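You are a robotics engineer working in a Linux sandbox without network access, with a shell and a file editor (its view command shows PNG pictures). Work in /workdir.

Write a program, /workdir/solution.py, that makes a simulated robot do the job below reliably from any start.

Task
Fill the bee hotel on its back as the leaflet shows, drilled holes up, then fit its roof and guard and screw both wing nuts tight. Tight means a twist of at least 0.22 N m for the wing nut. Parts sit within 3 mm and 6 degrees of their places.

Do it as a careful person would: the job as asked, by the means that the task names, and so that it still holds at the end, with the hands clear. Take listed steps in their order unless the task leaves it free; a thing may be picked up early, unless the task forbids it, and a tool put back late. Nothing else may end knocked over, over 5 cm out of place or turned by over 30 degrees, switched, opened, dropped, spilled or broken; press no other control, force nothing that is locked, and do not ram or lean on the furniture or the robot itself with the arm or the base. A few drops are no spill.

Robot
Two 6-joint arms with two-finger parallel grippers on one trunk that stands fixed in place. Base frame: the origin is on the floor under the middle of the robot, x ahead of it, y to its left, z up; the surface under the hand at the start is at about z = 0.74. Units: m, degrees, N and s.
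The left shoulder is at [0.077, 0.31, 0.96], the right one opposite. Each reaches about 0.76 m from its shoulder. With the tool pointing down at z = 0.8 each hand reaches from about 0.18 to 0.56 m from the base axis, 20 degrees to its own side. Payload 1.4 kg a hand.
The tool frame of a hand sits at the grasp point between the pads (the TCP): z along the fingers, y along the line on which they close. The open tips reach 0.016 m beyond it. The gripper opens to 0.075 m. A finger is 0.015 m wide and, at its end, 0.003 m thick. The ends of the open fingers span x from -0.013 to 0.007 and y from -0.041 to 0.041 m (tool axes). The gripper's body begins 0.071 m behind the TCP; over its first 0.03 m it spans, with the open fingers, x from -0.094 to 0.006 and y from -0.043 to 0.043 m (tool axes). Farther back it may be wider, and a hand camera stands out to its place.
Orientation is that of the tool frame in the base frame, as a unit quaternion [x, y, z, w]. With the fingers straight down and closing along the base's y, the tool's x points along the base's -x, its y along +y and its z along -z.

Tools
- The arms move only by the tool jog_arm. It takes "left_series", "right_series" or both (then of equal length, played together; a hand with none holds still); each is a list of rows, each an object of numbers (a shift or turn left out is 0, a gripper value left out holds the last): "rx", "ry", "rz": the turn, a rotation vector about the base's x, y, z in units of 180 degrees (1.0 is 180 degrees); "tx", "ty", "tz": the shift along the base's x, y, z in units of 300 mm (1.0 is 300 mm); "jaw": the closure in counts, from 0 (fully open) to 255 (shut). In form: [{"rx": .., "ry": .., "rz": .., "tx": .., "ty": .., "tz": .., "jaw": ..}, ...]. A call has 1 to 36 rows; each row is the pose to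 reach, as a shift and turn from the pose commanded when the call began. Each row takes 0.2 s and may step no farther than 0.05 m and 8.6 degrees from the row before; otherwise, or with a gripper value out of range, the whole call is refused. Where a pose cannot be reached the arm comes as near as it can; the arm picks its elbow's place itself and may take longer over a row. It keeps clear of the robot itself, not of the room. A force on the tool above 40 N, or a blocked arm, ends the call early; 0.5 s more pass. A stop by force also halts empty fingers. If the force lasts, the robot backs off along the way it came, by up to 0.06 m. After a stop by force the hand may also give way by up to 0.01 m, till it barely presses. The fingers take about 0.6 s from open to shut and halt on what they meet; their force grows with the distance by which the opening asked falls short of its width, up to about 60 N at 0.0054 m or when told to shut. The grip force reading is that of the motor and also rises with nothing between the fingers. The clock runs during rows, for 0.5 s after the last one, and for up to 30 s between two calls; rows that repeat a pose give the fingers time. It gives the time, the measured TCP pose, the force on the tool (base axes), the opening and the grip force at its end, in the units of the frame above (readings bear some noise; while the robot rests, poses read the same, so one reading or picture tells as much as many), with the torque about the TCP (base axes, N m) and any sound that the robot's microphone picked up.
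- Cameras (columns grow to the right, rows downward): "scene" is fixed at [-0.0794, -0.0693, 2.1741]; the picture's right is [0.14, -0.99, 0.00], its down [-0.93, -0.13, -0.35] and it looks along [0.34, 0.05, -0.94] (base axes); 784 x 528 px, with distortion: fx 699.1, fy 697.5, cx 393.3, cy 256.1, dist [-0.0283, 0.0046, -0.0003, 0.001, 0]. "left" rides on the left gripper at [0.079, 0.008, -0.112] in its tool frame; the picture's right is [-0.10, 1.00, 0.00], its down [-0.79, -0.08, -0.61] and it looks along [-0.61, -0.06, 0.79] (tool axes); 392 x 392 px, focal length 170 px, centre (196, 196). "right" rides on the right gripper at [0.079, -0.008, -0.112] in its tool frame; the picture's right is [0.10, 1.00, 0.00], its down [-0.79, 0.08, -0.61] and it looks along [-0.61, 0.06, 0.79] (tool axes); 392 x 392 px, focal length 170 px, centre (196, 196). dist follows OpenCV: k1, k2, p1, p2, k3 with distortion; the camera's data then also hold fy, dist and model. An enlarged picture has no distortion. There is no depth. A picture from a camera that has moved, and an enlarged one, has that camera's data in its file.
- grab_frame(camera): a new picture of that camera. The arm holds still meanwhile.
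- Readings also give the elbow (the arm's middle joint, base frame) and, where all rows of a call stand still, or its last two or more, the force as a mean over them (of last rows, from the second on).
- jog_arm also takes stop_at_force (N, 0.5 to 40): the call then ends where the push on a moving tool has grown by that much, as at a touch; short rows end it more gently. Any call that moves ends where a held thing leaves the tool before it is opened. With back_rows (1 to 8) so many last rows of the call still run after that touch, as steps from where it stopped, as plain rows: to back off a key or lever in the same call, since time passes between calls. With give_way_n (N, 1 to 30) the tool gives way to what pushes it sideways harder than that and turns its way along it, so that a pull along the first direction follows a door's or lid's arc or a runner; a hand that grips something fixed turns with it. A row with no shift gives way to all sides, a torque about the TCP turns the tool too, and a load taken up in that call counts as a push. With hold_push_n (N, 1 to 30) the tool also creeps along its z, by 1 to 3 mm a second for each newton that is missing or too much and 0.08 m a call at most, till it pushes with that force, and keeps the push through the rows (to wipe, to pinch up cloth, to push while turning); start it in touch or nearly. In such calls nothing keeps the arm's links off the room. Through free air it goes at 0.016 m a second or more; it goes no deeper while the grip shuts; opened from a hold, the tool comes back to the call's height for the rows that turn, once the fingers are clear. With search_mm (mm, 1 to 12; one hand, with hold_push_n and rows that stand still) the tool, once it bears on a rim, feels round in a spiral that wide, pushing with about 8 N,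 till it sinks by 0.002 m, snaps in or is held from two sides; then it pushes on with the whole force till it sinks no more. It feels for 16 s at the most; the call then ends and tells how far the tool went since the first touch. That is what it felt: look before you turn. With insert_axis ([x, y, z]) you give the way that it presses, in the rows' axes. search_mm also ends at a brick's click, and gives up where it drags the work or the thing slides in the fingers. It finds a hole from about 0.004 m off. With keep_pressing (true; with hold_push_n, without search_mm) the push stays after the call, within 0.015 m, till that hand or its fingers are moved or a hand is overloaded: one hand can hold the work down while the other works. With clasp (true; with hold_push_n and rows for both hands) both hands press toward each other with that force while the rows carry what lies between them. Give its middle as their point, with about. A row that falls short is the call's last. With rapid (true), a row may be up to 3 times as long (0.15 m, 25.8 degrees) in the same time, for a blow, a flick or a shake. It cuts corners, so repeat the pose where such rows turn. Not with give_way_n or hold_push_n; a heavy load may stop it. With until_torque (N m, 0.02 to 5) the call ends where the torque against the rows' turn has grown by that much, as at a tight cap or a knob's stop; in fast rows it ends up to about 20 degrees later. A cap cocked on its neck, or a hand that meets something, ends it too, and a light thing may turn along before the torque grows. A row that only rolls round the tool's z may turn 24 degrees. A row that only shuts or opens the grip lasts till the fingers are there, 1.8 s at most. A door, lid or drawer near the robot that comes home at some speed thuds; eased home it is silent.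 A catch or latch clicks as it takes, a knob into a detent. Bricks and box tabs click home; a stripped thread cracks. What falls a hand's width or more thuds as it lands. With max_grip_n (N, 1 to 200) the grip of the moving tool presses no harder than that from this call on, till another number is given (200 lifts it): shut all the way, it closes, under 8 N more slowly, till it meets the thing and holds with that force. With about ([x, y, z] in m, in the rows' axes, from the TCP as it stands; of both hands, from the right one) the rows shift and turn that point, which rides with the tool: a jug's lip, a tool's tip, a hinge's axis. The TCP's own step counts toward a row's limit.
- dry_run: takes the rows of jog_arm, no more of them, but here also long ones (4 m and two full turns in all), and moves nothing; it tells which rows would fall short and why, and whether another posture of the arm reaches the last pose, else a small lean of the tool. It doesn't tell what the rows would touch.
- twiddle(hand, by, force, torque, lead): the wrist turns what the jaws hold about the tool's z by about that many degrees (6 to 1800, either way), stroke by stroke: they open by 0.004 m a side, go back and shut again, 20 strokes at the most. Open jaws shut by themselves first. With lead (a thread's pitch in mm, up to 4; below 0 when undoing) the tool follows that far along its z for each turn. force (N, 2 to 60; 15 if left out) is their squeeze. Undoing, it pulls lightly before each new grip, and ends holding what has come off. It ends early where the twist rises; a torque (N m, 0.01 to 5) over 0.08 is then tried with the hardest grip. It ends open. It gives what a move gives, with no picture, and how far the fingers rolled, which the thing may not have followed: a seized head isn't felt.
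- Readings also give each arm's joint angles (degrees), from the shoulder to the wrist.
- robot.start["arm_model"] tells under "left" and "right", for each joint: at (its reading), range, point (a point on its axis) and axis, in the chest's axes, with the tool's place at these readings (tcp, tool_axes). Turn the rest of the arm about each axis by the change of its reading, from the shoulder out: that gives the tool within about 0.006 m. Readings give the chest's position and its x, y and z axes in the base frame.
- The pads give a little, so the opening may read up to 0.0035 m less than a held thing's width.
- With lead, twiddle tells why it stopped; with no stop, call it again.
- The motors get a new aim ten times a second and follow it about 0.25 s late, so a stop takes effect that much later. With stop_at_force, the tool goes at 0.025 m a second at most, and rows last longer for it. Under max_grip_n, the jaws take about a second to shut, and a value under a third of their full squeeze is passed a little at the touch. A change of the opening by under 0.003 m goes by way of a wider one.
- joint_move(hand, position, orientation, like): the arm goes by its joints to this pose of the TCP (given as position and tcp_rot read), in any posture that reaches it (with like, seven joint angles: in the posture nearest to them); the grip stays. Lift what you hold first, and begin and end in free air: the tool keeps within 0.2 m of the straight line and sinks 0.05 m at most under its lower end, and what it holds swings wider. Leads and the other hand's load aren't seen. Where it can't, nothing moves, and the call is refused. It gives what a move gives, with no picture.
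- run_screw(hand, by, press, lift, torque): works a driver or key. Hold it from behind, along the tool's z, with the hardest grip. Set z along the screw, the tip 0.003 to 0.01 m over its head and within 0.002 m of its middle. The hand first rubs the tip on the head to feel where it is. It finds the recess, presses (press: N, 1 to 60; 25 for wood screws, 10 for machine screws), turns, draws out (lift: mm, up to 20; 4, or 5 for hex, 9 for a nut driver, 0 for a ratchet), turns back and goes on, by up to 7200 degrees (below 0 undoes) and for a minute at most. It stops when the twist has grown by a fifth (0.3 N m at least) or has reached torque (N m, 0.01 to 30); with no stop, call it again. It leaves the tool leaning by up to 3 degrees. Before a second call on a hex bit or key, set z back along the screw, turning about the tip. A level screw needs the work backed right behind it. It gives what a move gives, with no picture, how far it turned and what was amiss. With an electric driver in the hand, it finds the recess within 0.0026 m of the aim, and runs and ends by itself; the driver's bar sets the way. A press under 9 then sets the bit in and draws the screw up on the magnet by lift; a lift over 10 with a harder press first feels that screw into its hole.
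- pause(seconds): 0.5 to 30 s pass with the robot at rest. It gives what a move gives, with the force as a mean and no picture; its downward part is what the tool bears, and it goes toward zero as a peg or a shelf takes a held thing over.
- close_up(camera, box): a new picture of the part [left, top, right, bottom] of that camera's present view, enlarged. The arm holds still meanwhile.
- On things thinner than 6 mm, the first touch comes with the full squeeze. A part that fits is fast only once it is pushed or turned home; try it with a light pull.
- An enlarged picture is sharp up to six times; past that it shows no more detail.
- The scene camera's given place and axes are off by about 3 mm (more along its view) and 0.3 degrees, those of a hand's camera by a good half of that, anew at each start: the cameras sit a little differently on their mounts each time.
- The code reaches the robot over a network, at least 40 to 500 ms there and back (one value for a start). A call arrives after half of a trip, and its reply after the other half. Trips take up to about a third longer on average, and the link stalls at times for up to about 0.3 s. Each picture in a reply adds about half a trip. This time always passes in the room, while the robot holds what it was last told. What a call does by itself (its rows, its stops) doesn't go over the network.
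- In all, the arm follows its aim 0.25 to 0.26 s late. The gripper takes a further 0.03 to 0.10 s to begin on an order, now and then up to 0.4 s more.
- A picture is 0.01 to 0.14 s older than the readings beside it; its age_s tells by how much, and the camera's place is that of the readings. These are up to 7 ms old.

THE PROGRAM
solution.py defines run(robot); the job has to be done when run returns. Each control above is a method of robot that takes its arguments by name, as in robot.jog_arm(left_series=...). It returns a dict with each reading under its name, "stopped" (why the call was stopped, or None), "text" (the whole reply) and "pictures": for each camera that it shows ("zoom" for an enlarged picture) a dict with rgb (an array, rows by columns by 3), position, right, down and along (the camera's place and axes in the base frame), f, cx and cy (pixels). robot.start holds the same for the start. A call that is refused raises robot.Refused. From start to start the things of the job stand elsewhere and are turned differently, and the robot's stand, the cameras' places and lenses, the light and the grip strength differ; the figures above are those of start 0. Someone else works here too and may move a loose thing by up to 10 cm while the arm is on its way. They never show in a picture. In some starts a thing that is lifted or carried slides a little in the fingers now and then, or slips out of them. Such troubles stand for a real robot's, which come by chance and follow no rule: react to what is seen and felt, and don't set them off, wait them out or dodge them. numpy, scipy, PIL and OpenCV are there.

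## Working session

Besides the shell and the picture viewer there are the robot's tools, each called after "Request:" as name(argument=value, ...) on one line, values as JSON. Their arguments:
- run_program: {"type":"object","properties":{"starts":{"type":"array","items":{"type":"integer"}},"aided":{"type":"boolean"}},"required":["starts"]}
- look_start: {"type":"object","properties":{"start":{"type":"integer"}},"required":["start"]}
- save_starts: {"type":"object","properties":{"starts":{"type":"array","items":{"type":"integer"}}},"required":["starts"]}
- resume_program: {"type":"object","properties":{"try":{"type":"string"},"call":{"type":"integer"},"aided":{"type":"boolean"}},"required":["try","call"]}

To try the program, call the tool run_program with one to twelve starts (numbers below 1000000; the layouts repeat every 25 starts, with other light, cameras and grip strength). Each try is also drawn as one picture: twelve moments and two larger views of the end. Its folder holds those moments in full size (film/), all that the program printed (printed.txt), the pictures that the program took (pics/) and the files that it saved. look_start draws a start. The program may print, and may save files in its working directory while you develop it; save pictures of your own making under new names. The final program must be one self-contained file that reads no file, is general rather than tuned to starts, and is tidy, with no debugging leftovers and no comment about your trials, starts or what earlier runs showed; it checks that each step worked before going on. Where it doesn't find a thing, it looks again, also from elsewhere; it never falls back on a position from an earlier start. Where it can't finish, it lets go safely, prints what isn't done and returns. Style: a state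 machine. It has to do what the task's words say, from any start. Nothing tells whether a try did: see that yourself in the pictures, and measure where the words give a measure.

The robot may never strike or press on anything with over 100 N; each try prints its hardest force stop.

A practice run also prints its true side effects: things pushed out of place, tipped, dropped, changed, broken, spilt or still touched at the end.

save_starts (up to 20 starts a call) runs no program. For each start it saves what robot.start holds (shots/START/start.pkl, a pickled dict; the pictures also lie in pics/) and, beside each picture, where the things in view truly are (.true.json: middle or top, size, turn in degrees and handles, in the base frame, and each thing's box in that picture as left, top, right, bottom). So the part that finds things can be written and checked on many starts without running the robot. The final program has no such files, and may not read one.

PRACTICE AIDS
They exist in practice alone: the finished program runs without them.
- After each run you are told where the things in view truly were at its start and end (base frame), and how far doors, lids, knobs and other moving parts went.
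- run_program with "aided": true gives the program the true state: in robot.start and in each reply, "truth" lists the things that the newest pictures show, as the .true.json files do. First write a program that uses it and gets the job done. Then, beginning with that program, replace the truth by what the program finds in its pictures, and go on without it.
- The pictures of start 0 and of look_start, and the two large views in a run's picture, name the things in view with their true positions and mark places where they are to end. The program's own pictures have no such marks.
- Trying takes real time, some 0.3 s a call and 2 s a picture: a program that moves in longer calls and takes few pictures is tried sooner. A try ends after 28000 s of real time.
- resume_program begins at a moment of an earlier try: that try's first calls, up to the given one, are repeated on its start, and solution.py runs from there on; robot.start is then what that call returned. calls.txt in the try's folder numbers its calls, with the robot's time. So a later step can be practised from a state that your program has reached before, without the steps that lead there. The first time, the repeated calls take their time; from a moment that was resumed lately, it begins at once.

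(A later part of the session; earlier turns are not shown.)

```bash
cd /workdir; cat src/geom.py src/kin.py src/shape.py src/things.py src/kinds.py
```

```text
import math
import numpy as np
import cv2

X, Y, Z = np.eye(3)


def vec(*a):
    return np.array(a, float)


def unit(v):
    v = np.asarray(v, float)
    return v / max(np.linalg.norm(v), 1e-12)


def norm(v):
    return float(np.linalg.norm(v))


def cross(a, b):
    return np.array([a[1] * b[2] - a[2] * b[1], a[2] * b[0] - a[0] * b[2], a[0] * b[1] - a[1] * b[0]])


def wrap(angle, period=360.0):
    return (angle + period / 2) % period - period / 2


def excess(value, limit, scale):
    """A cost that is zero up to the limit and one at `scale` beyond it."""
    return (np.maximum(value - limit, 0) / scale) ** 2


def some(rows, most):
    return rows[np.linspace(0, len(rows) - 1, min(most, len(rows))).astype(int)]


def rot(v):
    """Rotation matrix of a rotation vector in radians."""
    return cv2.Rodrigues(np.array(v, float))[0]


def turn(axis, degrees):
    return rot(unit(axis) * math.radians(degrees))


def rotvec(R):
    s = vec(R[2, 1] - R[1, 2], R[0, 2] - R[2, 0], R[1, 0] - R[0, 1]) / 2
    n, c = norm(s), (np.trace(R) - 1) / 2
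    if c < -0.99:
        return cv2.Rodrigues(np.ascontiguousarray(R))[0].ravel()
    return s * (math.atan2(n, c) / n) if n > 1e-12 else s


def angle_between(a, b):
    return math.degrees(math.atan2(norm(cross(a, b)), float(np.dot(a, b))))


def heading(v):
    return math.degrees(math.atan2(v[1], v[0]))


def pose(R=None, p=None):
    T = np.eye(4)
    if R is not None:
        T[:3, :3] = R
    if p is not None:
        T[:3, 3] = p
    return T


def inv(T):
    return pose(T[:3, :3].T, -T[:3, :3].T @ T[:3, 3])


def apply(T, points):
    return np.asarray(points, float) @ T[:3, :3].T + T[:3, 3]


def carried(poses, points):
    """The points as each of many poses places them."""
    return np.asarray(points, float) @ np.swapaxes(poses[..., :3, :3], -1, -2) + poses[..., None, :3, 3]


def placed(T, spheres):
    return np.column_stack([apply(T, spheres[:, :3]), spheres[:, 3]])


def shifted(T, d):
    step = np.zeros((*np.shape(d)[:-1], 4, 4))
    step[..., :3, 3] = d
    return T + step


def turned(T, R, about):
    return pose(R @ T[:3, :3], about + R @ (T[:3, 3] - about))


def levelled(T, z):
    return pose(turn(Z, heading(T[:, 0])), (*T[:2, 3], z))


def nudged(T, d):
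    """T shifted by d[:3] and turned about its own origin by d[3:], both in the outer frame."""
    return pose(rot(d[3:]) @ T[:3, :3], T[:3, 3] + d[:3])


def difference(A, B):
    """The nudge that takes B to A."""
    return np.concatenate([A[:3, 3] - B[:3, 3], rotvec(A[:3, :3] @ B[:3, :3].T)])


def between(A, B, s):
    return nudged(A, difference(B, A) * s)


def orthonormal(M):
    U, _, Vt = np.linalg.svd(M)
    return U @ Vt


def quat_matrix(q):
    x, y, z, w = unit(q)
    return np.array([[1 - 2 * (y * y + z * z), 2 * (x * y - z * w), 2 * (x * z + y * w)],
                     [2 * (x * y + z * w), 1 - 2 * (x * x + z * z), 2 * (y * z - x * w)],
                     [2 * (x * z - y * w), 2 * (y * z + x * w), 1 - 2 * (x * x + y * y)]])


def matrix_quat(R):
    v = rotvec(R)
    a = norm(v)
    return np.append(unit(v) * math.sin(a / 2), math.cos(a / 2))


DOWN = np.diag([-1.0, 1.0, -1.0])


def tool_axes(azimuth, lean, roll=0.0):
    """Fingers lean by `lean` from straight down toward `azimuth`; `roll` turns the hand about them."""
    return turn(Z, azimuth) @ turn(Y, -lean) @ turn(Z, roll) @ DOWN
from geom import *

ARM_BASE = {"left": vec(0.06, 0.3, 0.96), "right": vec(0.06, -0.3, 0.96)}
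MIRROR = {"left": -1.0, "right": 1.0}
JOINT_LOW = vec(-148, -88, 2, -88, 2, -118)
JOINT_HIGH = vec(173, 118, 175, 88, 178, 118)
JOINT_HOME = vec(0, 0, 90, 90, 90, 0)
JOINT_POINTS = np.array([[0, 0, 0], [0.02, 0, 0], [0.02, 0, 0.264], [0.265, 0, 0.324], [0.265, 0, 0.25],
                         [0.265, 0, 0.2147]])
TCP_HOME = vec(0.221, 0, 0.0837)
UPPER_ARM, FOREARM, FOREARM_BEND = 0.264, math.hypot(0.245, 0.06), math.atan2(0.06, 0.245)
STRETCHED = 22.0


def chain(side, q):
    """Tool pose, joint points and joint axes at the joint angles q (degrees)."""
    m = MIRROR[side]
    axes = np.array([[0, 0, m], [0, 1, 0], [0, 1, 0], [0, 1, 0], [-m, 0, 0], [0, 0, -m]], float)
    R, t = np.eye(3), ARM_BASE[side].copy()
    P, A = np.zeros((6, 3)), np.zeros((6, 3))
    for j in range(6):
        P[j], A[j] = R @ JOINT_POINTS[j] + t, R @ axes[j]
        R = R @ rot(axes[j] * math.radians(q[j] - JOINT_HOME[j]))
        t = P[j] - R @ JOINT_POINTS[j]
    return pose(R @ DOWN, R @ TCP_HOME + t), P, A


def forward(side, q):
    return chain(side, q)[0]


def jacobian(side, q):
    """Tool shift (m) and turn (rad) per radian of each joint."""
    T, P, A = chain(side, q)
    return np.vstack([np.cross(A, T[:3, 3] - P).T, A.T])


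def inverse(side, T):
    """Joint angles for one or many tool poses, with the elbow up; NaN where a pose is too far."""
    m = MIRROR[side]
    x, z = T[..., :3, 0], T[..., :3, 2]
    w = T[..., :3, 3] - 0.044 * x - 0.1663 * z - ARM_BASE[side]
    a = np.arctan2(w[..., 1], w[..., 0])
    ca, sa = np.cos(a), np.sin(a)
    z_out, z_side = z[..., 0] * ca + z[..., 1] * sa, z[..., 1] * ca - z[..., 0] * sa
    lean = np.arctan2(z_out, -z[..., 2])
    r = np.hypot(w[..., 0], w[..., 1]) - 0.074 * np.sin(lean) - 0.02
    h = w[..., 2] + 0.074 * np.cos(lean)
    c = (r * r + h * h - UPPER_ARM ** 2 - FOREARM ** 2) / (2 * UPPER_ARM * FOREARM)
    bend = np.arccos(np.where(np.abs(c) < 1, c, np.nan))
    shoulder = np.arctan2(r, h) - np.arctan2(FOREARM * np.sin(bend), UPPER_ARM + FOREARM * c)
    elbow = bend + FOREARM_BEND
    ahead = np.stack([ca * np.cos(lean), sa * np.cos(lean), np.sin(lean)], -1)
    roll = np.arctan2((ahead * T[..., :3, 1]).sum(-1), -(ahead * x).sum(-1))
    return np.degrees(np.stack([m * a, shoulder, elbow, math.pi - lean - shoulder - elbow,
                                math.pi / 2 - m * np.arcsin(np.clip(z_side, -1, 1)), m * roll], -1))


def joint_margin(q):
    """Degrees left to the nearest joint limit or to the stretched elbow."""
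    margin = np.minimum(np.minimum(q - JOINT_LOW, JOINT_HIGH - q).min(-1), (q[..., 2] - STRETCHED) / 2)
    return np.nan_to_num(margin, nan=-90.0)
from geom import *
import functools
from scipy.spatial import ConvexHull


class Shape:
    """The model of a thing: convex solids that hide and collide, and the edges that show in a picture."""

    def __init__(self, spacing=0.004):
        self.spacing = spacing
        self.hulls, self.barrels, self.starts = [], [], []
        self.planes = np.zeros((0, 4))
        self.points, self.tangents = np.zeros((0, 3)), np.zeros((0, 3))
        self.corners, self.middle, self.half, self.radius = np.zeros((0, 3)), np.zeros(3), np.zeros(3), 0.0

    def _steps(self, length, least=2):
        n = max(least, int(length / self.spacing + 0.37))
        return (np.arange(n) + 0.5) / n

    def _add(self, points, tangents):
        self.points = np.vstack([self.points, points])
        self.tangents = np.vstack([self.tangents, np.broadcast_to(tangents, np.shape(points))])

    def line(self, a, b):
        a, b = np.array(a, float), np.array(b, float)
        self._add(a + np.outer(self._steps(norm(b - a)), b - a), unit(b - a))

    def path(self, corners, z):
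        for a, b in zip(corners, corners[1:]):
            self.line((*a, z), (*b, z))

    def ring(self, x, y, z, radius):
        a = self._steps(2 * math.pi * radius, 10) * 2 * math.pi
        c, s = np.cos(a), np.sin(a)
        self._add(np.stack([x + radius * c, y + radius * s, np.full_like(a, z)], 1), np.stack([-s, c, 0 * a], 1))

    def plate(self, outline, half):
        """The edges of a flat piece whose outline is given in x and z."""
        for (xa, za), (xb, zb) in zip(outline, outline[1:] + outline[:1]):
            self.line((xa, -half, za), (xa, half, za))
            for y in (-half, half):
                self.line((xa, y, za), (xb, y, zb))

    def solid(self, corners):
        self.hulls.append(np.array(corners, float))
        planes = ConvexHull(self.hulls[-1]).equations
        self.starts.append(len(self.planes))
        self.planes = np.vstack([self.planes, planes[np.unique(np.round(planes, 5), axis=0, return_index=True)[1]]])
        self.corners = np.vstack(self.hulls)
        self.half = np.ptp(self.corners, axis=0) / 2
        self.middle = self.corners.min(0) + self.half
        self.radius = float(np.linalg.norm(self.corners - self.middle, axis=1).max())

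    def spheres(self):
        """Its outer corners and balls that fill it, as rows of x, y, z and radius."""
        step = max(0.008, self.radius / 7)
        low, high = self.corners.min(0), self.corners.max(0)
        axes = [np.linspace(a + min(step, b - a) / 2, b - min(step, b - a) / 2, round((b - a) / step + 0.5)) for a, b in zip(low, high)]
        grid = np.stack(np.meshgrid(*axes), -1).reshape(-1, 3)
        grid = grid[self.distance(grid) < 0]
        balls = np.column_stack([grid, np.minimum((grid - low).min(1), (high - grid).min(1)).clip(0, step / 2)])
        outer = some(self.corners[ConvexHull(self.corners).vertices], 32)
        return np.vstack([balls, np.column_stack([outer, np.zeros(len(outer))])])

    def prism(self, outline, z0, z1, edges=True):
        self.solid([(x, y, z) for x, y in outline for z in (z0, z1)])
        if edges:
            for z in (z0, z1):
                self.path(list(outline) + [outline[0]], z)
            for x, y in outline:
                self.line((x, y, z0), (x, y, z1))

    def box(self, x0, x1, y0, y1, z0, z1, edges=True):
        self.prism([(x0, y0), (x1, y0), (x1, y1), (x0, y1)], z0, z1, edges)

    def cylinder(self, x, y, radius, z0, z1):
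        sides = 16 if radius > 0.0085 else 8
        self.prism([(x + radius * math.cos(a), y + radius * math.sin(a))
                    for a in np.arange(sides) * 2 * math.pi / sides], z0, z1, False)
        self.barrels.append((x, y, radius, z0 + (z1 - z0) * self._steps(z1 - z0)))

    def edges(self, eye):
        """Edge points and their directions as seen from the eye, in the thing's own frame."""
        points, tangents = [self.points], [self.tangents]
        for x, y, radius, heights in self.barrels:
            toward = math.atan2(eye[1] - y, eye[0] - x)
            half = math.acos(min(1.0, radius / max(math.hypot(eye[0] - x, eye[1] - y), 1e-9)))
            for a in (toward - half, toward + half):
                points.append(np.stack([np.full_like(heights, x + radius * math.cos(a)),
                                        np.full_like(heights, y + radius * math.sin(a)), heights], 1))
                tangents.append(np.tile(Z, (len(heights), 1)))
        return np.vstack(points), np.vstack(tangents)

    def distance(self, points):
        """Lower bound of each point's distance to the thing, below zero inside it."""
        return np.maximum.reduceat(self.planes[:, :3] @ points.T + self.planes[:, 3:], self.starts).min(0)

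    def entry(self, eye, points, grow=0.0):
        """Where each line of sight first enters the thing: 0 at the eye, 1 at the point, inf if never."""
        at_eye = (self.planes[:, :3] @ eye + self.planes[:, 3] - grow)[:, None].astype(np.float32)
        slope = (self.planes[:, :3] @ (points - eye).T).astype(np.float32)
        slope[slope == 0] = 1e-12
        t = -at_eye / slope
        enter = np.maximum.reduceat(np.where(slope < 0, t, 0), self.starts)
        leave = np.minimum.reduceat(np.where(slope > 0, t, np.inf), self.starts)
        return np.where(enter < leave, enter, np.inf).min(0)


class Body:
    """A shape at a pose."""

    def __init__(self, shape, T):
        self.shape, self.T = shape, T

    @property
    def middle(self):
        return apply(self.T, self.shape.middle)

    @property
    def corners(self):
        return apply(self.T, self.shape.corners)

    def local(self, points):
        return (points - self.T[:3, 3]) @ self.T[:3, :3]

    def distance(self, points):
        return self.shape.distance(self.local(points))

    def hides(self, eye, points, grow):
        return self.shape.entry(self.local(eye), self.local(points), grow) < 1
from shape import *

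TABLE, TRAY = 0.74, 0.748
LENGTH = 0.058
RIM, FLOOR, PEG_TOP, STUD_TOP, STUD_X = 0.072, 0.012, 0.038, 0.094, 0.0786
CANE_PEGS = [(-0.0365 + i * 0.0212, -0.031 + j * 0.0135) for j in (1, -1) for i in (1, 0, -1)]
TUBE_PEGS = [(0.0365 + i * 0.016, 0.031 + j * 0.01325) for j in (1, -1) for i in (1, -1)]
LUG_TOP, SEPARATOR_TOP = 0.0587, 0.032
GUARD_PLATE = 0.007
TRAY_HALF = (0.16, 0.15)
TABLE_FRONT, TABLE_LEFT, TABLE_RIGHT = -0.207, 0.368, -0.962


def case_shape():
    s = Shape(0.005)
    outer, inner, groove, half = (0.085, 0.074), (0.0691, 0.0583), (0.0741, 0.0632), 0.0046
    s.box(-outer[0], outer[0], -outer[1], outer[1], 0, FLOOR, False)
    for a in (-1, 1):
        s.box(a * groove[0], a * outer[0], -outer[1], outer[1], 0, RIM, False)
        s.box(-outer[0], outer[0], a * groove[1], a * outer[1], 0, RIM, False)
        for b in (-1, 1):
            s.box(a * inner[0], a * outer[0], b * half, b * outer[1], 0, RIM, False)
            s.box(a * half, a * outer[0], b * inner[1], b * outer[1], 0, RIM, False)
            s.path([(a * x, b * y) for x, y in ((groove[0], 0), (groove[0], half), (inner[0], half), inner,
                                                (half, inner[1]), (half, groove[1]), (0, groove[1]))], RIM)
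            s.line((a * outer[0], b * outer[1], 0), (a * outer[0], b * outer[1], RIM))
            s.line((a * inner[0], b * half, FLOOR), (a * inner[0], b * half, RIM))
            s.line((a * half, b * inner[1], FLOOR), (a * half, b * inner[1], RIM))
        s.cylinder(a * STUD_X, 0, 0.0029, RIM, STUD_TOP)
        s.prism([(a * 0.017, 0.074), (a * 0.027, 0.074), (a * 0.028, 0.083), (a * 0.0117, 0.083)], 0, LUG_TOP, False)
    for pegs, radius in ((CANE_PEGS, 0.0047), (TUBE_PEGS, 0.0082)):
        for x, y in pegs:
            s.cylinder(x, y, radius, FLOOR, PEG_TOP - 0.0008)
            s.ring(x, y, PEG_TOP, radius - 0.0009)
    s.box(0.0353, 0.0377, -inner[1], -0.005, FLOOR, SEPARATOR_TOP, False)
    for z in (0, RIM):
        s.path([(a * outer[0], b * outer[1]) for a, b in ((1, 1), (-1, 1), (-1, -1), (1, -1), (1, 1))], z)
    return s


def divider_shape(half, notch_up):
    s, t, n = Shape(), 0.0039, 0.0047
    edge, root, back = (LENGTH, LENGTH - 0.0292, 0) if notch_up else (0, 0.0292, LENGTH)
    outline = [(-half, back), (half, back), (half, edge), (n, edge), (n, root), (-n, root), (-n, edge), (-half, edge)]
    s.plate(outline, t)
    s.box(-half, half, -t, t, root, back, False)
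    for a in (-1, 1):
        s.box(a * n, a * half, -t, t, 0, LENGTH, False)
    return s


def pipe_shape(radius, bore):
    s = Shape(0.003)
    s.cylinder(0, 0, radius, 0, LENGTH)
    for z, inward in ((0, 0.0005), (LENGTH, -0.0005)):
        s.ring(0, 0, z + inward, radius - 0.0002)
        s.ring(0, 0, z, bore)
    return s


def block_shape():
    s = Shape()
    s.box(-0.0144, 0.0144, -0.0254, 0.0254, 0, LENGTH)
    return s


def log_shape():
    s = Shape()
    s.cylinder(0, 0, 0.025, 0, LENGTH)
    for z in (0.0003, LENGTH - 0.0003):
        s.ring(0, 0, z, 0.0248)
    return s


ROOF_FOOT, ROOF_APEX, ROOF_BOARD, ROOF_TOP = 0.0868, 0.0461, 0.0092, 0.0865


def roof_shape():
    s = Shape(0.005)
    s.prism([(-ROOF_FOOT, 0), (ROOF_FOOT, 0), (0, ROOF_APEX)], 0, 0.06)
    s.prism([(-0.0103, 0), (-0.0157, -0.009), (0.0157, -0.009), (0.0103, 0)], 0, 0.06)
    out = unit([ROOF_APEX, ROOF_FOOT])
    end = vec(0.0983, ROOF_APEX * (1 - 0.0983 / ROOF_FOOT))
    for a in (-1, 1):
        s.prism([(0, ROOF_APEX), end * (a, 1), (end + out * ROOF_BOARD) * (a, 1),
                 (0, ROOF_APEX + ROOF_BOARD / out[1])], 0, ROOF_TOP)
    return s


def guard_shape():
    s = Shape(0.005)
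    outer, inner, bar = (0.0868, 0.0719), (0.0712, 0.0602), 0.009
    for z in (0, GUARD_PLATE):
        s.path([(a * outer[0], b * outer[1]) for a, b in ((1, 1), (-1, 1), (-1, -1), (1, -1), (1, 1))], z)
        for b in (-1, 1):
            s.path([(a * inner[0], b * y) for a, y in ((1, bar), (-1, bar), (-1, inner[1]), (1, inner[1]), (1, bar))], z)
    for a in (-1, 1):
        s.box(a * inner[0], a * outer[0], -outer[1], outer[1], 0, GUARD_PLATE, False)
        s.box(-outer[0], outer[0], a * inner[1], a * outer[1], 0, GUARD_PLATE, False)
        s.ring(a * STUD_X, 0, GUARD_PLATE, 0.0035)
    s.box(-outer[0], outer[0], -bar, bar, 0, GUARD_PLATE, False)
    s.box(-0.0287, 0.0287, -0.0056, 0.0056, GUARD_PLATE, 0.0223)
    return s


def nut_shape():
    s = Shape(0.002)
    s.cylinder(0, 0, 0.0072, 0, 0.0115)
    for z in (0, 0.0115):
        s.ring(0, 0, z, 0.0071)
        s.ring(0, 0, z, 0.0036)
    for a in (-1, 1):
        wing = [(a * x, z) for x, z in ((0.0072, 0.0028), (0.0119, 0.0043), (0.0177, 0.0127), (0.0162, 0.0203),
                                        (0.0114, 0.0203), (0.0072, 0.0115))]
        s.plate(wing, 0.0016)
        s.solid([(x, y, z) for x, z in wing for y in (-0.0016, 0.0016)])
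    return s


def tray_shape():
    s = Shape(0.006)
    s.box(-TRAY_HALF[0], TRAY_HALF[0], -TRAY_HALF[1], TRAY_HALF[1], 0, TRAY - TABLE)
    for x, radius, row in ((-0.119, 0.004, np.arange(-0.121, 0.12, 0.048)), (-0.053, 0.007, np.arange(-0.063, 0.12, 0.058))):
        for y in row:
            s.cylinder(x, y, radius, 0.008, 0.018)
            s.ring(x, y, 0.018, radius)
    for x in (0.08, 0.135):
        for y in (0.01, 0.09):
            s.box(x - 0.011, x + 0.011, y - 0.009, y + 0.009, 0.008, 0.018, False)
    s.path([(0.25, TABLE_LEFT), (TABLE_FRONT, TABLE_LEFT), (TABLE_FRONT, -0.3)], 0)
    return s


def board_shape():
    s = Shape(0.006)
    s.box(-TRAY_HALF[0], TRAY_HALF[0], -TRAY_HALF[1], TRAY_HALF[1], 0, TRAY - TABLE)
    for y in (-0.047, 0.113):
        s.box(-0.103, -0.001, y - 0.005, y + 0.005, 0.008, 0.017)
    for x in (-0.103, -0.025):
        s.cylinder(x, -0.113, 0.002, 0.008, 0.018)
    return s


def leaflet_shape():
    s = Shape(0.008)
    s.solid([(x, y, z) for x, z in ((0, 0), (0.149, 0.26), (0.17, 0)) for y in (-0.21, 0.21)])
    s.line((0, -0.21, 0.003), (0, 0.21, 0.003))
    for y in (-0.21, 0.21):
        s.line((0, y, 0.003), (0.149, y, 0.26))
    return s


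FINGER = ((0.016, -0.005, 0.0045, 0.0022), (-0.015, -0.029, 0.007, 0.0068), (-0.06, -0.08, 0.009, 0.024))


@functools.lru_cache(None)
def hand_shape(gap_mm):
    """The fingers, each a thin tip on a thick root, and the gripper's body, in the tool frame."""
    s = Shape()
    for side in (-1, 1):
        for pair in zip(FINGER, FINGER[1:]):
            s.solid([(x, side * (gap_mm / 2000 + y), z) for z, x0, x1, thick in pair for x in (x0, x1) for y in (0, thick)])
    s.box(-0.094, 0.009, -0.06, 0.06, -0.2, -0.061, False)
    return s


@functools.lru_cache(None)
def hand_spheres(gap_mm, camera_side):
    """Balls that fill the hand, as rows of x, y, z and radius in the tool frame."""
    rows, table = [], np.array(FINGER)[::-1].T
    for z in (0.0147, 0.01, 0.004, -0.003, -0.011, -0.02, -0.03, -0.042, -0.054):
        x0, x1, thick = (np.interp(z, table[0], column) for column in table[1:])
        for x in np.linspace(x0 + thick / 2, x1 - thick / 2, round((x1 - x0) / max(0.004, 1.2 * thick)) + 1):
            rows += [(x, side * (gap_mm / 2000 + thick / 2), z, thick / 2) for side in (-1, 1)]
    rows += [(x, y, -0.076, 0.02) for x in (-0.08, -0.056, -0.032, -0.008) for y in (-0.032, -0.011, 0.011, 0.032)]
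    rows += [(-0.08, 0, -0.103, 0.018)] + [(x, 0, -0.128, 0.01) for x in (0.01, 0.035, 0.06)]
    rows += [(-0.044, 0, z, 0.04) for z in (-0.11, -0.14, -0.17, -0.2, -0.24)]
    return np.array(rows + [(0.087, camera_side * 0.008, -0.124, 0.019)])


def trunk_shape():
    s = Shape()
    s.box(-0.3, 0.155, -0.435, 0.435, 0.6, 0.89, False)
    for y in (-0.3, 0.3):
        s.cylinder(0.06, y, 0.065, 0.885, 1.025)
    return s
from things import *

UPRIGHT, LYING, ON_EDGE = np.eye(3), turn(Y, 90), turn(X, 90)
END_OVER_END = pose(turn(Y, 180), LENGTH * Z)
HALF_TURN = range(0, 180, 12)
SKEWS = vec(0, -7, 7, -14, 14, -21, 21, -28, 28)


class Grip:
    """A pinch at a point of a thing, which lies `beyond` the TCP. The fingers slant from its axis toward `way`.

    T is the hand's pose in the thing's frame. Shut from a skewed pose, the pads turn the thing to match."""

    def __init__(self, width, point, way, slant, beyond=0.008, cost=0.0, frame=np.eye(4)):
        R, point = tool_axes(way, slant), vec(*point)
        T = pose(R, point - beyond * R[:, 2])
        self.skewed = frame @ np.array([turned(T, turn(cross(R[:, 1], Z), skew), point) for skew in SKEWS])
        self.T, self.width, self.cost = self.skewed[0], width, cost


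def top_grips(widths, frames=(np.eye(4),)):
    """Pinches near the top of a filling, for its width across each way."""
    return [Grip(width, (0, 0, LENGTH - depth), way, slant, beyond, cost + 40 * (width - min(widths.values())), frame)
            for way, width in widths.items() for frame in frames for slant in range(-90, 91, 5)
            for depth, beyond, cost in ((0.004, 0.008, 0.4), (0.008, 0.011, 0.8), (0.018, 0.0105, 0.2), (0.018, 0.006, 0.0))]


def divider_grips():
    return [Grip(0.0078, (x, 0, LENGTH - depth), 0, slant, cost=cost + abs(x) * 20)
            for x in (-0.04, -0.02, 0.02, 0.04) for slant in range(-30, 31, 10) for depth, cost in ((0.011, 0), (0.005, 0.5))]


def case_grips():
    spots = [(0.0157, (x, b * 0.0662), 0) for x in (-0.04, -0.014, 0.014, 0.04) for b in (-1, 1)]
    spots += [(0.0159, (a * 0.077, y), 90) for y in (-0.03, 0.03) for a in (-1, 1)]
    return [Grip(width, (*point, RIM - depth), way + back, slant, cost=cost + 30 * min(map(abs, point)))
            for width, point, way in spots for back in (0, 180) for slant in range(-20, 41, 10)
            for depth, cost in ((0.014, 0), (0.004, 4))]


def roof_grips():
    grips = []
    for a in (-1, 1):
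        along = unit([a * ROOF_FOOT, -ROOF_APEX, 0])
        ridge = vec(0, ROOF_APEX + ROOF_BOARD / abs(along[0]) / 2, ROOF_TOP - 0.011)
        grips += [Grip(ROOF_BOARD, ridge + away * along, heading(along) + back, slant, cost=40 * away)
                  for away in (0.025, 0.04, 0.055) for back in (0, 180) for slant in range(-30, 51, 10)]
    return grips


def nut_grips():
    hub = [Grip(0.0144, (0, 0, 0.011), 0, slant) for slant in range(-60, 61, 10)]
    wings = [Grip(0.0354, (0, 0, 0.0135), 90, way * slant, 0.0125, 2.0) for way in (-1, 1) for slant in range(50, 116, 5)]
    return hub + wings


class Kind:
    """A sort of thing. A posture is a way in which it rests, the turns about the vertical that look different,
    and the height of its outline. The tint is its redness and yellowness beside the table's."""

    def __init__(self, name, shape, postures, tint=None, grips=(), turns=1, reversible=False, weight=0.0, squeeze=20):
        self.name, self.shape, self.postures, self.tint = name, shape, postures, tint
        self.grips, self.weight, self.squeeze = grips, weight, squeeze
        self.symmetries = np.array([pose(turn(Z, 360 * k / turns)) @ flip for k in range(turns)
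                                    for flip in (np.eye(4), END_OVER_END)[:1 + reversible]])

    def resting(self, R, x, y, support):
        """Its pose when it rests, turned by R, with its middle over (x, y)."""
        middle = R @ self.shape.middle
        return pose(R, vec(x - middle[0], y - middle[1], support - (self.shape.corners @ R[2]).min()))


def round_postures(radius):
    return [(UPRIGHT, [0], LENGTH), (LYING, HALF_TURN, 1.2 * radius)]


BOTH_ENDS = (np.eye(4), END_OVER_END)
DIVIDER_POSTURES = [(UPRIGHT, range(0, 180, 3), LENGTH)]
TRUNK = Kind("trunk", trunk_shape(), [])
BENCH = Kind("tray", tray_shape(), [(UPRIGHT, np.arange(-6, 6.1, 0.75), 0.004)])
BOARD = Kind("parts board", board_shape(), [(UPRIGHT, np.arange(-15, 15.1, 1.5), 0.008)])
LEAFLET = Kind("leaflet", leaflet_shape(), [(UPRIGHT, np.arange(-25, 25.1, 1), 0.003)], (-0.1, -0.1))
CASE = Kind("case", case_shape(), [(UPRIGHT, range(0, 180, 6), RIM)], (0.1, -0.02), case_grips(), weight=5.4, squeeze=60)
LONG_DIVIDER = Kind("long divider", divider_shape(0.0735, True), DIVIDER_POSTURES, None, divider_grips(), 2, weight=0.3, squeeze=55)
SHORT_DIVIDER = Kind("short divider", divider_shape(0.0625, False), DIVIDER_POSTURES, None, divider_grips(), 2, weight=0.3, squeeze=55)
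CANE = Kind("bamboo cane", pipe_shape(0.009, 0.0054), round_postures(0.009), (0.01, 0.2), top_grips({0: 0.018}), 24, True)
TUBE = Kind("nesting tube", pipe_shape(0.012, 0.0089), round_postures(0.012), (0.08, 0.07), top_grips({0: 0.024}), 24, True)
BLOCK = Kind("drilled block", block_shape(), [(UPRIGHT, HALF_TURN, LENGTH), (LYING, HALF_TURN, 0.029), (ON_EDGE, HALF_TURN, 0.051)],
             None, top_grips({0: 0.0508, 90: 0.0288}, BOTH_ENDS), 2, weight=0.4, squeeze=35)
LOG = Kind("birch log", log_shape(), round_postures(0.025), None, top_grips({0: 0.05}, BOTH_ENDS), 24, weight=0.6, squeeze=35)
ROOF = Kind("roof", roof_shape(), [(UPRIGHT, range(0, 360, 4), ROOF_TOP)], (-0.3, 0.0), roof_grips(), weight=2.0, squeeze=55)
GUARD = Kind("guard", guard_shape(), [(UPRIGHT, range(0, 180, 4), GUARD_PLATE)], (-0.3, 0.0),
             [Grip(0.0112, (0, 0, 0.018), 0, slant) for slant in range(-20, 31, 10)], 2, weight=0.5, squeeze=35)
NUT = Kind("wing nut", nut_shape(), [(UPRIGHT, HALF_TURN, 0.014), (turn(X, 107), range(0, 360, 15), 0.009)], (0.03, 0.25),
           nut_grips(), 2)
GROUND, FIXED, DRILLED = (BENCH, BOARD), (TRUNK, BENCH, BOARD, LEAFLET), (BLOCK, LOG)
DIVIDERS = (LONG_DIVIDER, SHORT_DIVIDER)


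class Place:
    """Where a part belongs, in the case's frame, and how far aside it may be and still go in. On its way down it may
    catch on the case at the levels in `catches`. It may be let go at any of the heights in `releases` above its place."""

    def __init__(self, kind, point, play, catches, releases=(0.0, 0.009, 0.0165, 0.019), yaws=(0,)):
        self.kind, self.T, self.play, self.releases = kind, pose(turn(Z, yaws[0]), point), play, releases
        self.catches = np.subtract(catches, point[2])
        self.entry = self.catches[0]
        self.turns = np.array([pose(turn(Z, yaw - yaws[0])) @ same for yaw in yaws for same in kind.symmetries])


ROOF_PLACE = Place(ROOF, (0, 0.083, 0), 0.0012, [RIM - 0.004, LUG_TOP], [0])
PLACES = [Place(LONG_DIVIDER, (0, 0, FLOOR), 0.0007, [STUD_TOP - 0.002, RIM], [0]),
          Place(SHORT_DIVIDER, (0, 0, FLOOR), 0.0007, [RIM], [0], [90]),
          *(Place(CANE, (*peg, FLOOR), 0.0023, [RIM, PEG_TOP]) for peg in CANE_PEGS),
          *(Place(TUBE, (*peg, FLOOR), 0.0022, [RIM, PEG_TOP]) for peg in TUBE_PEGS),
          *(Place(BLOCK, (x, -0.031, FLOOR), 0.0012, [RIM, SEPARATOR_TOP]) for x in (0.0196, 0.0534)),
          Place(LOG, (-0.0365, 0.031, FLOOR), 0.002, [RIM]),
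          ROOF_PLACE,
          Place(GUARD, (0, 0, RIM), 0.0007, [STUD_TOP], [0]),
          *(Place(NUT, (a * STUD_X, 0, RIM + GUARD_PLATE), 0.0008, [STUD_TOP], [0.006], range(0, 180, 15)) for a in (1, -1))]
```

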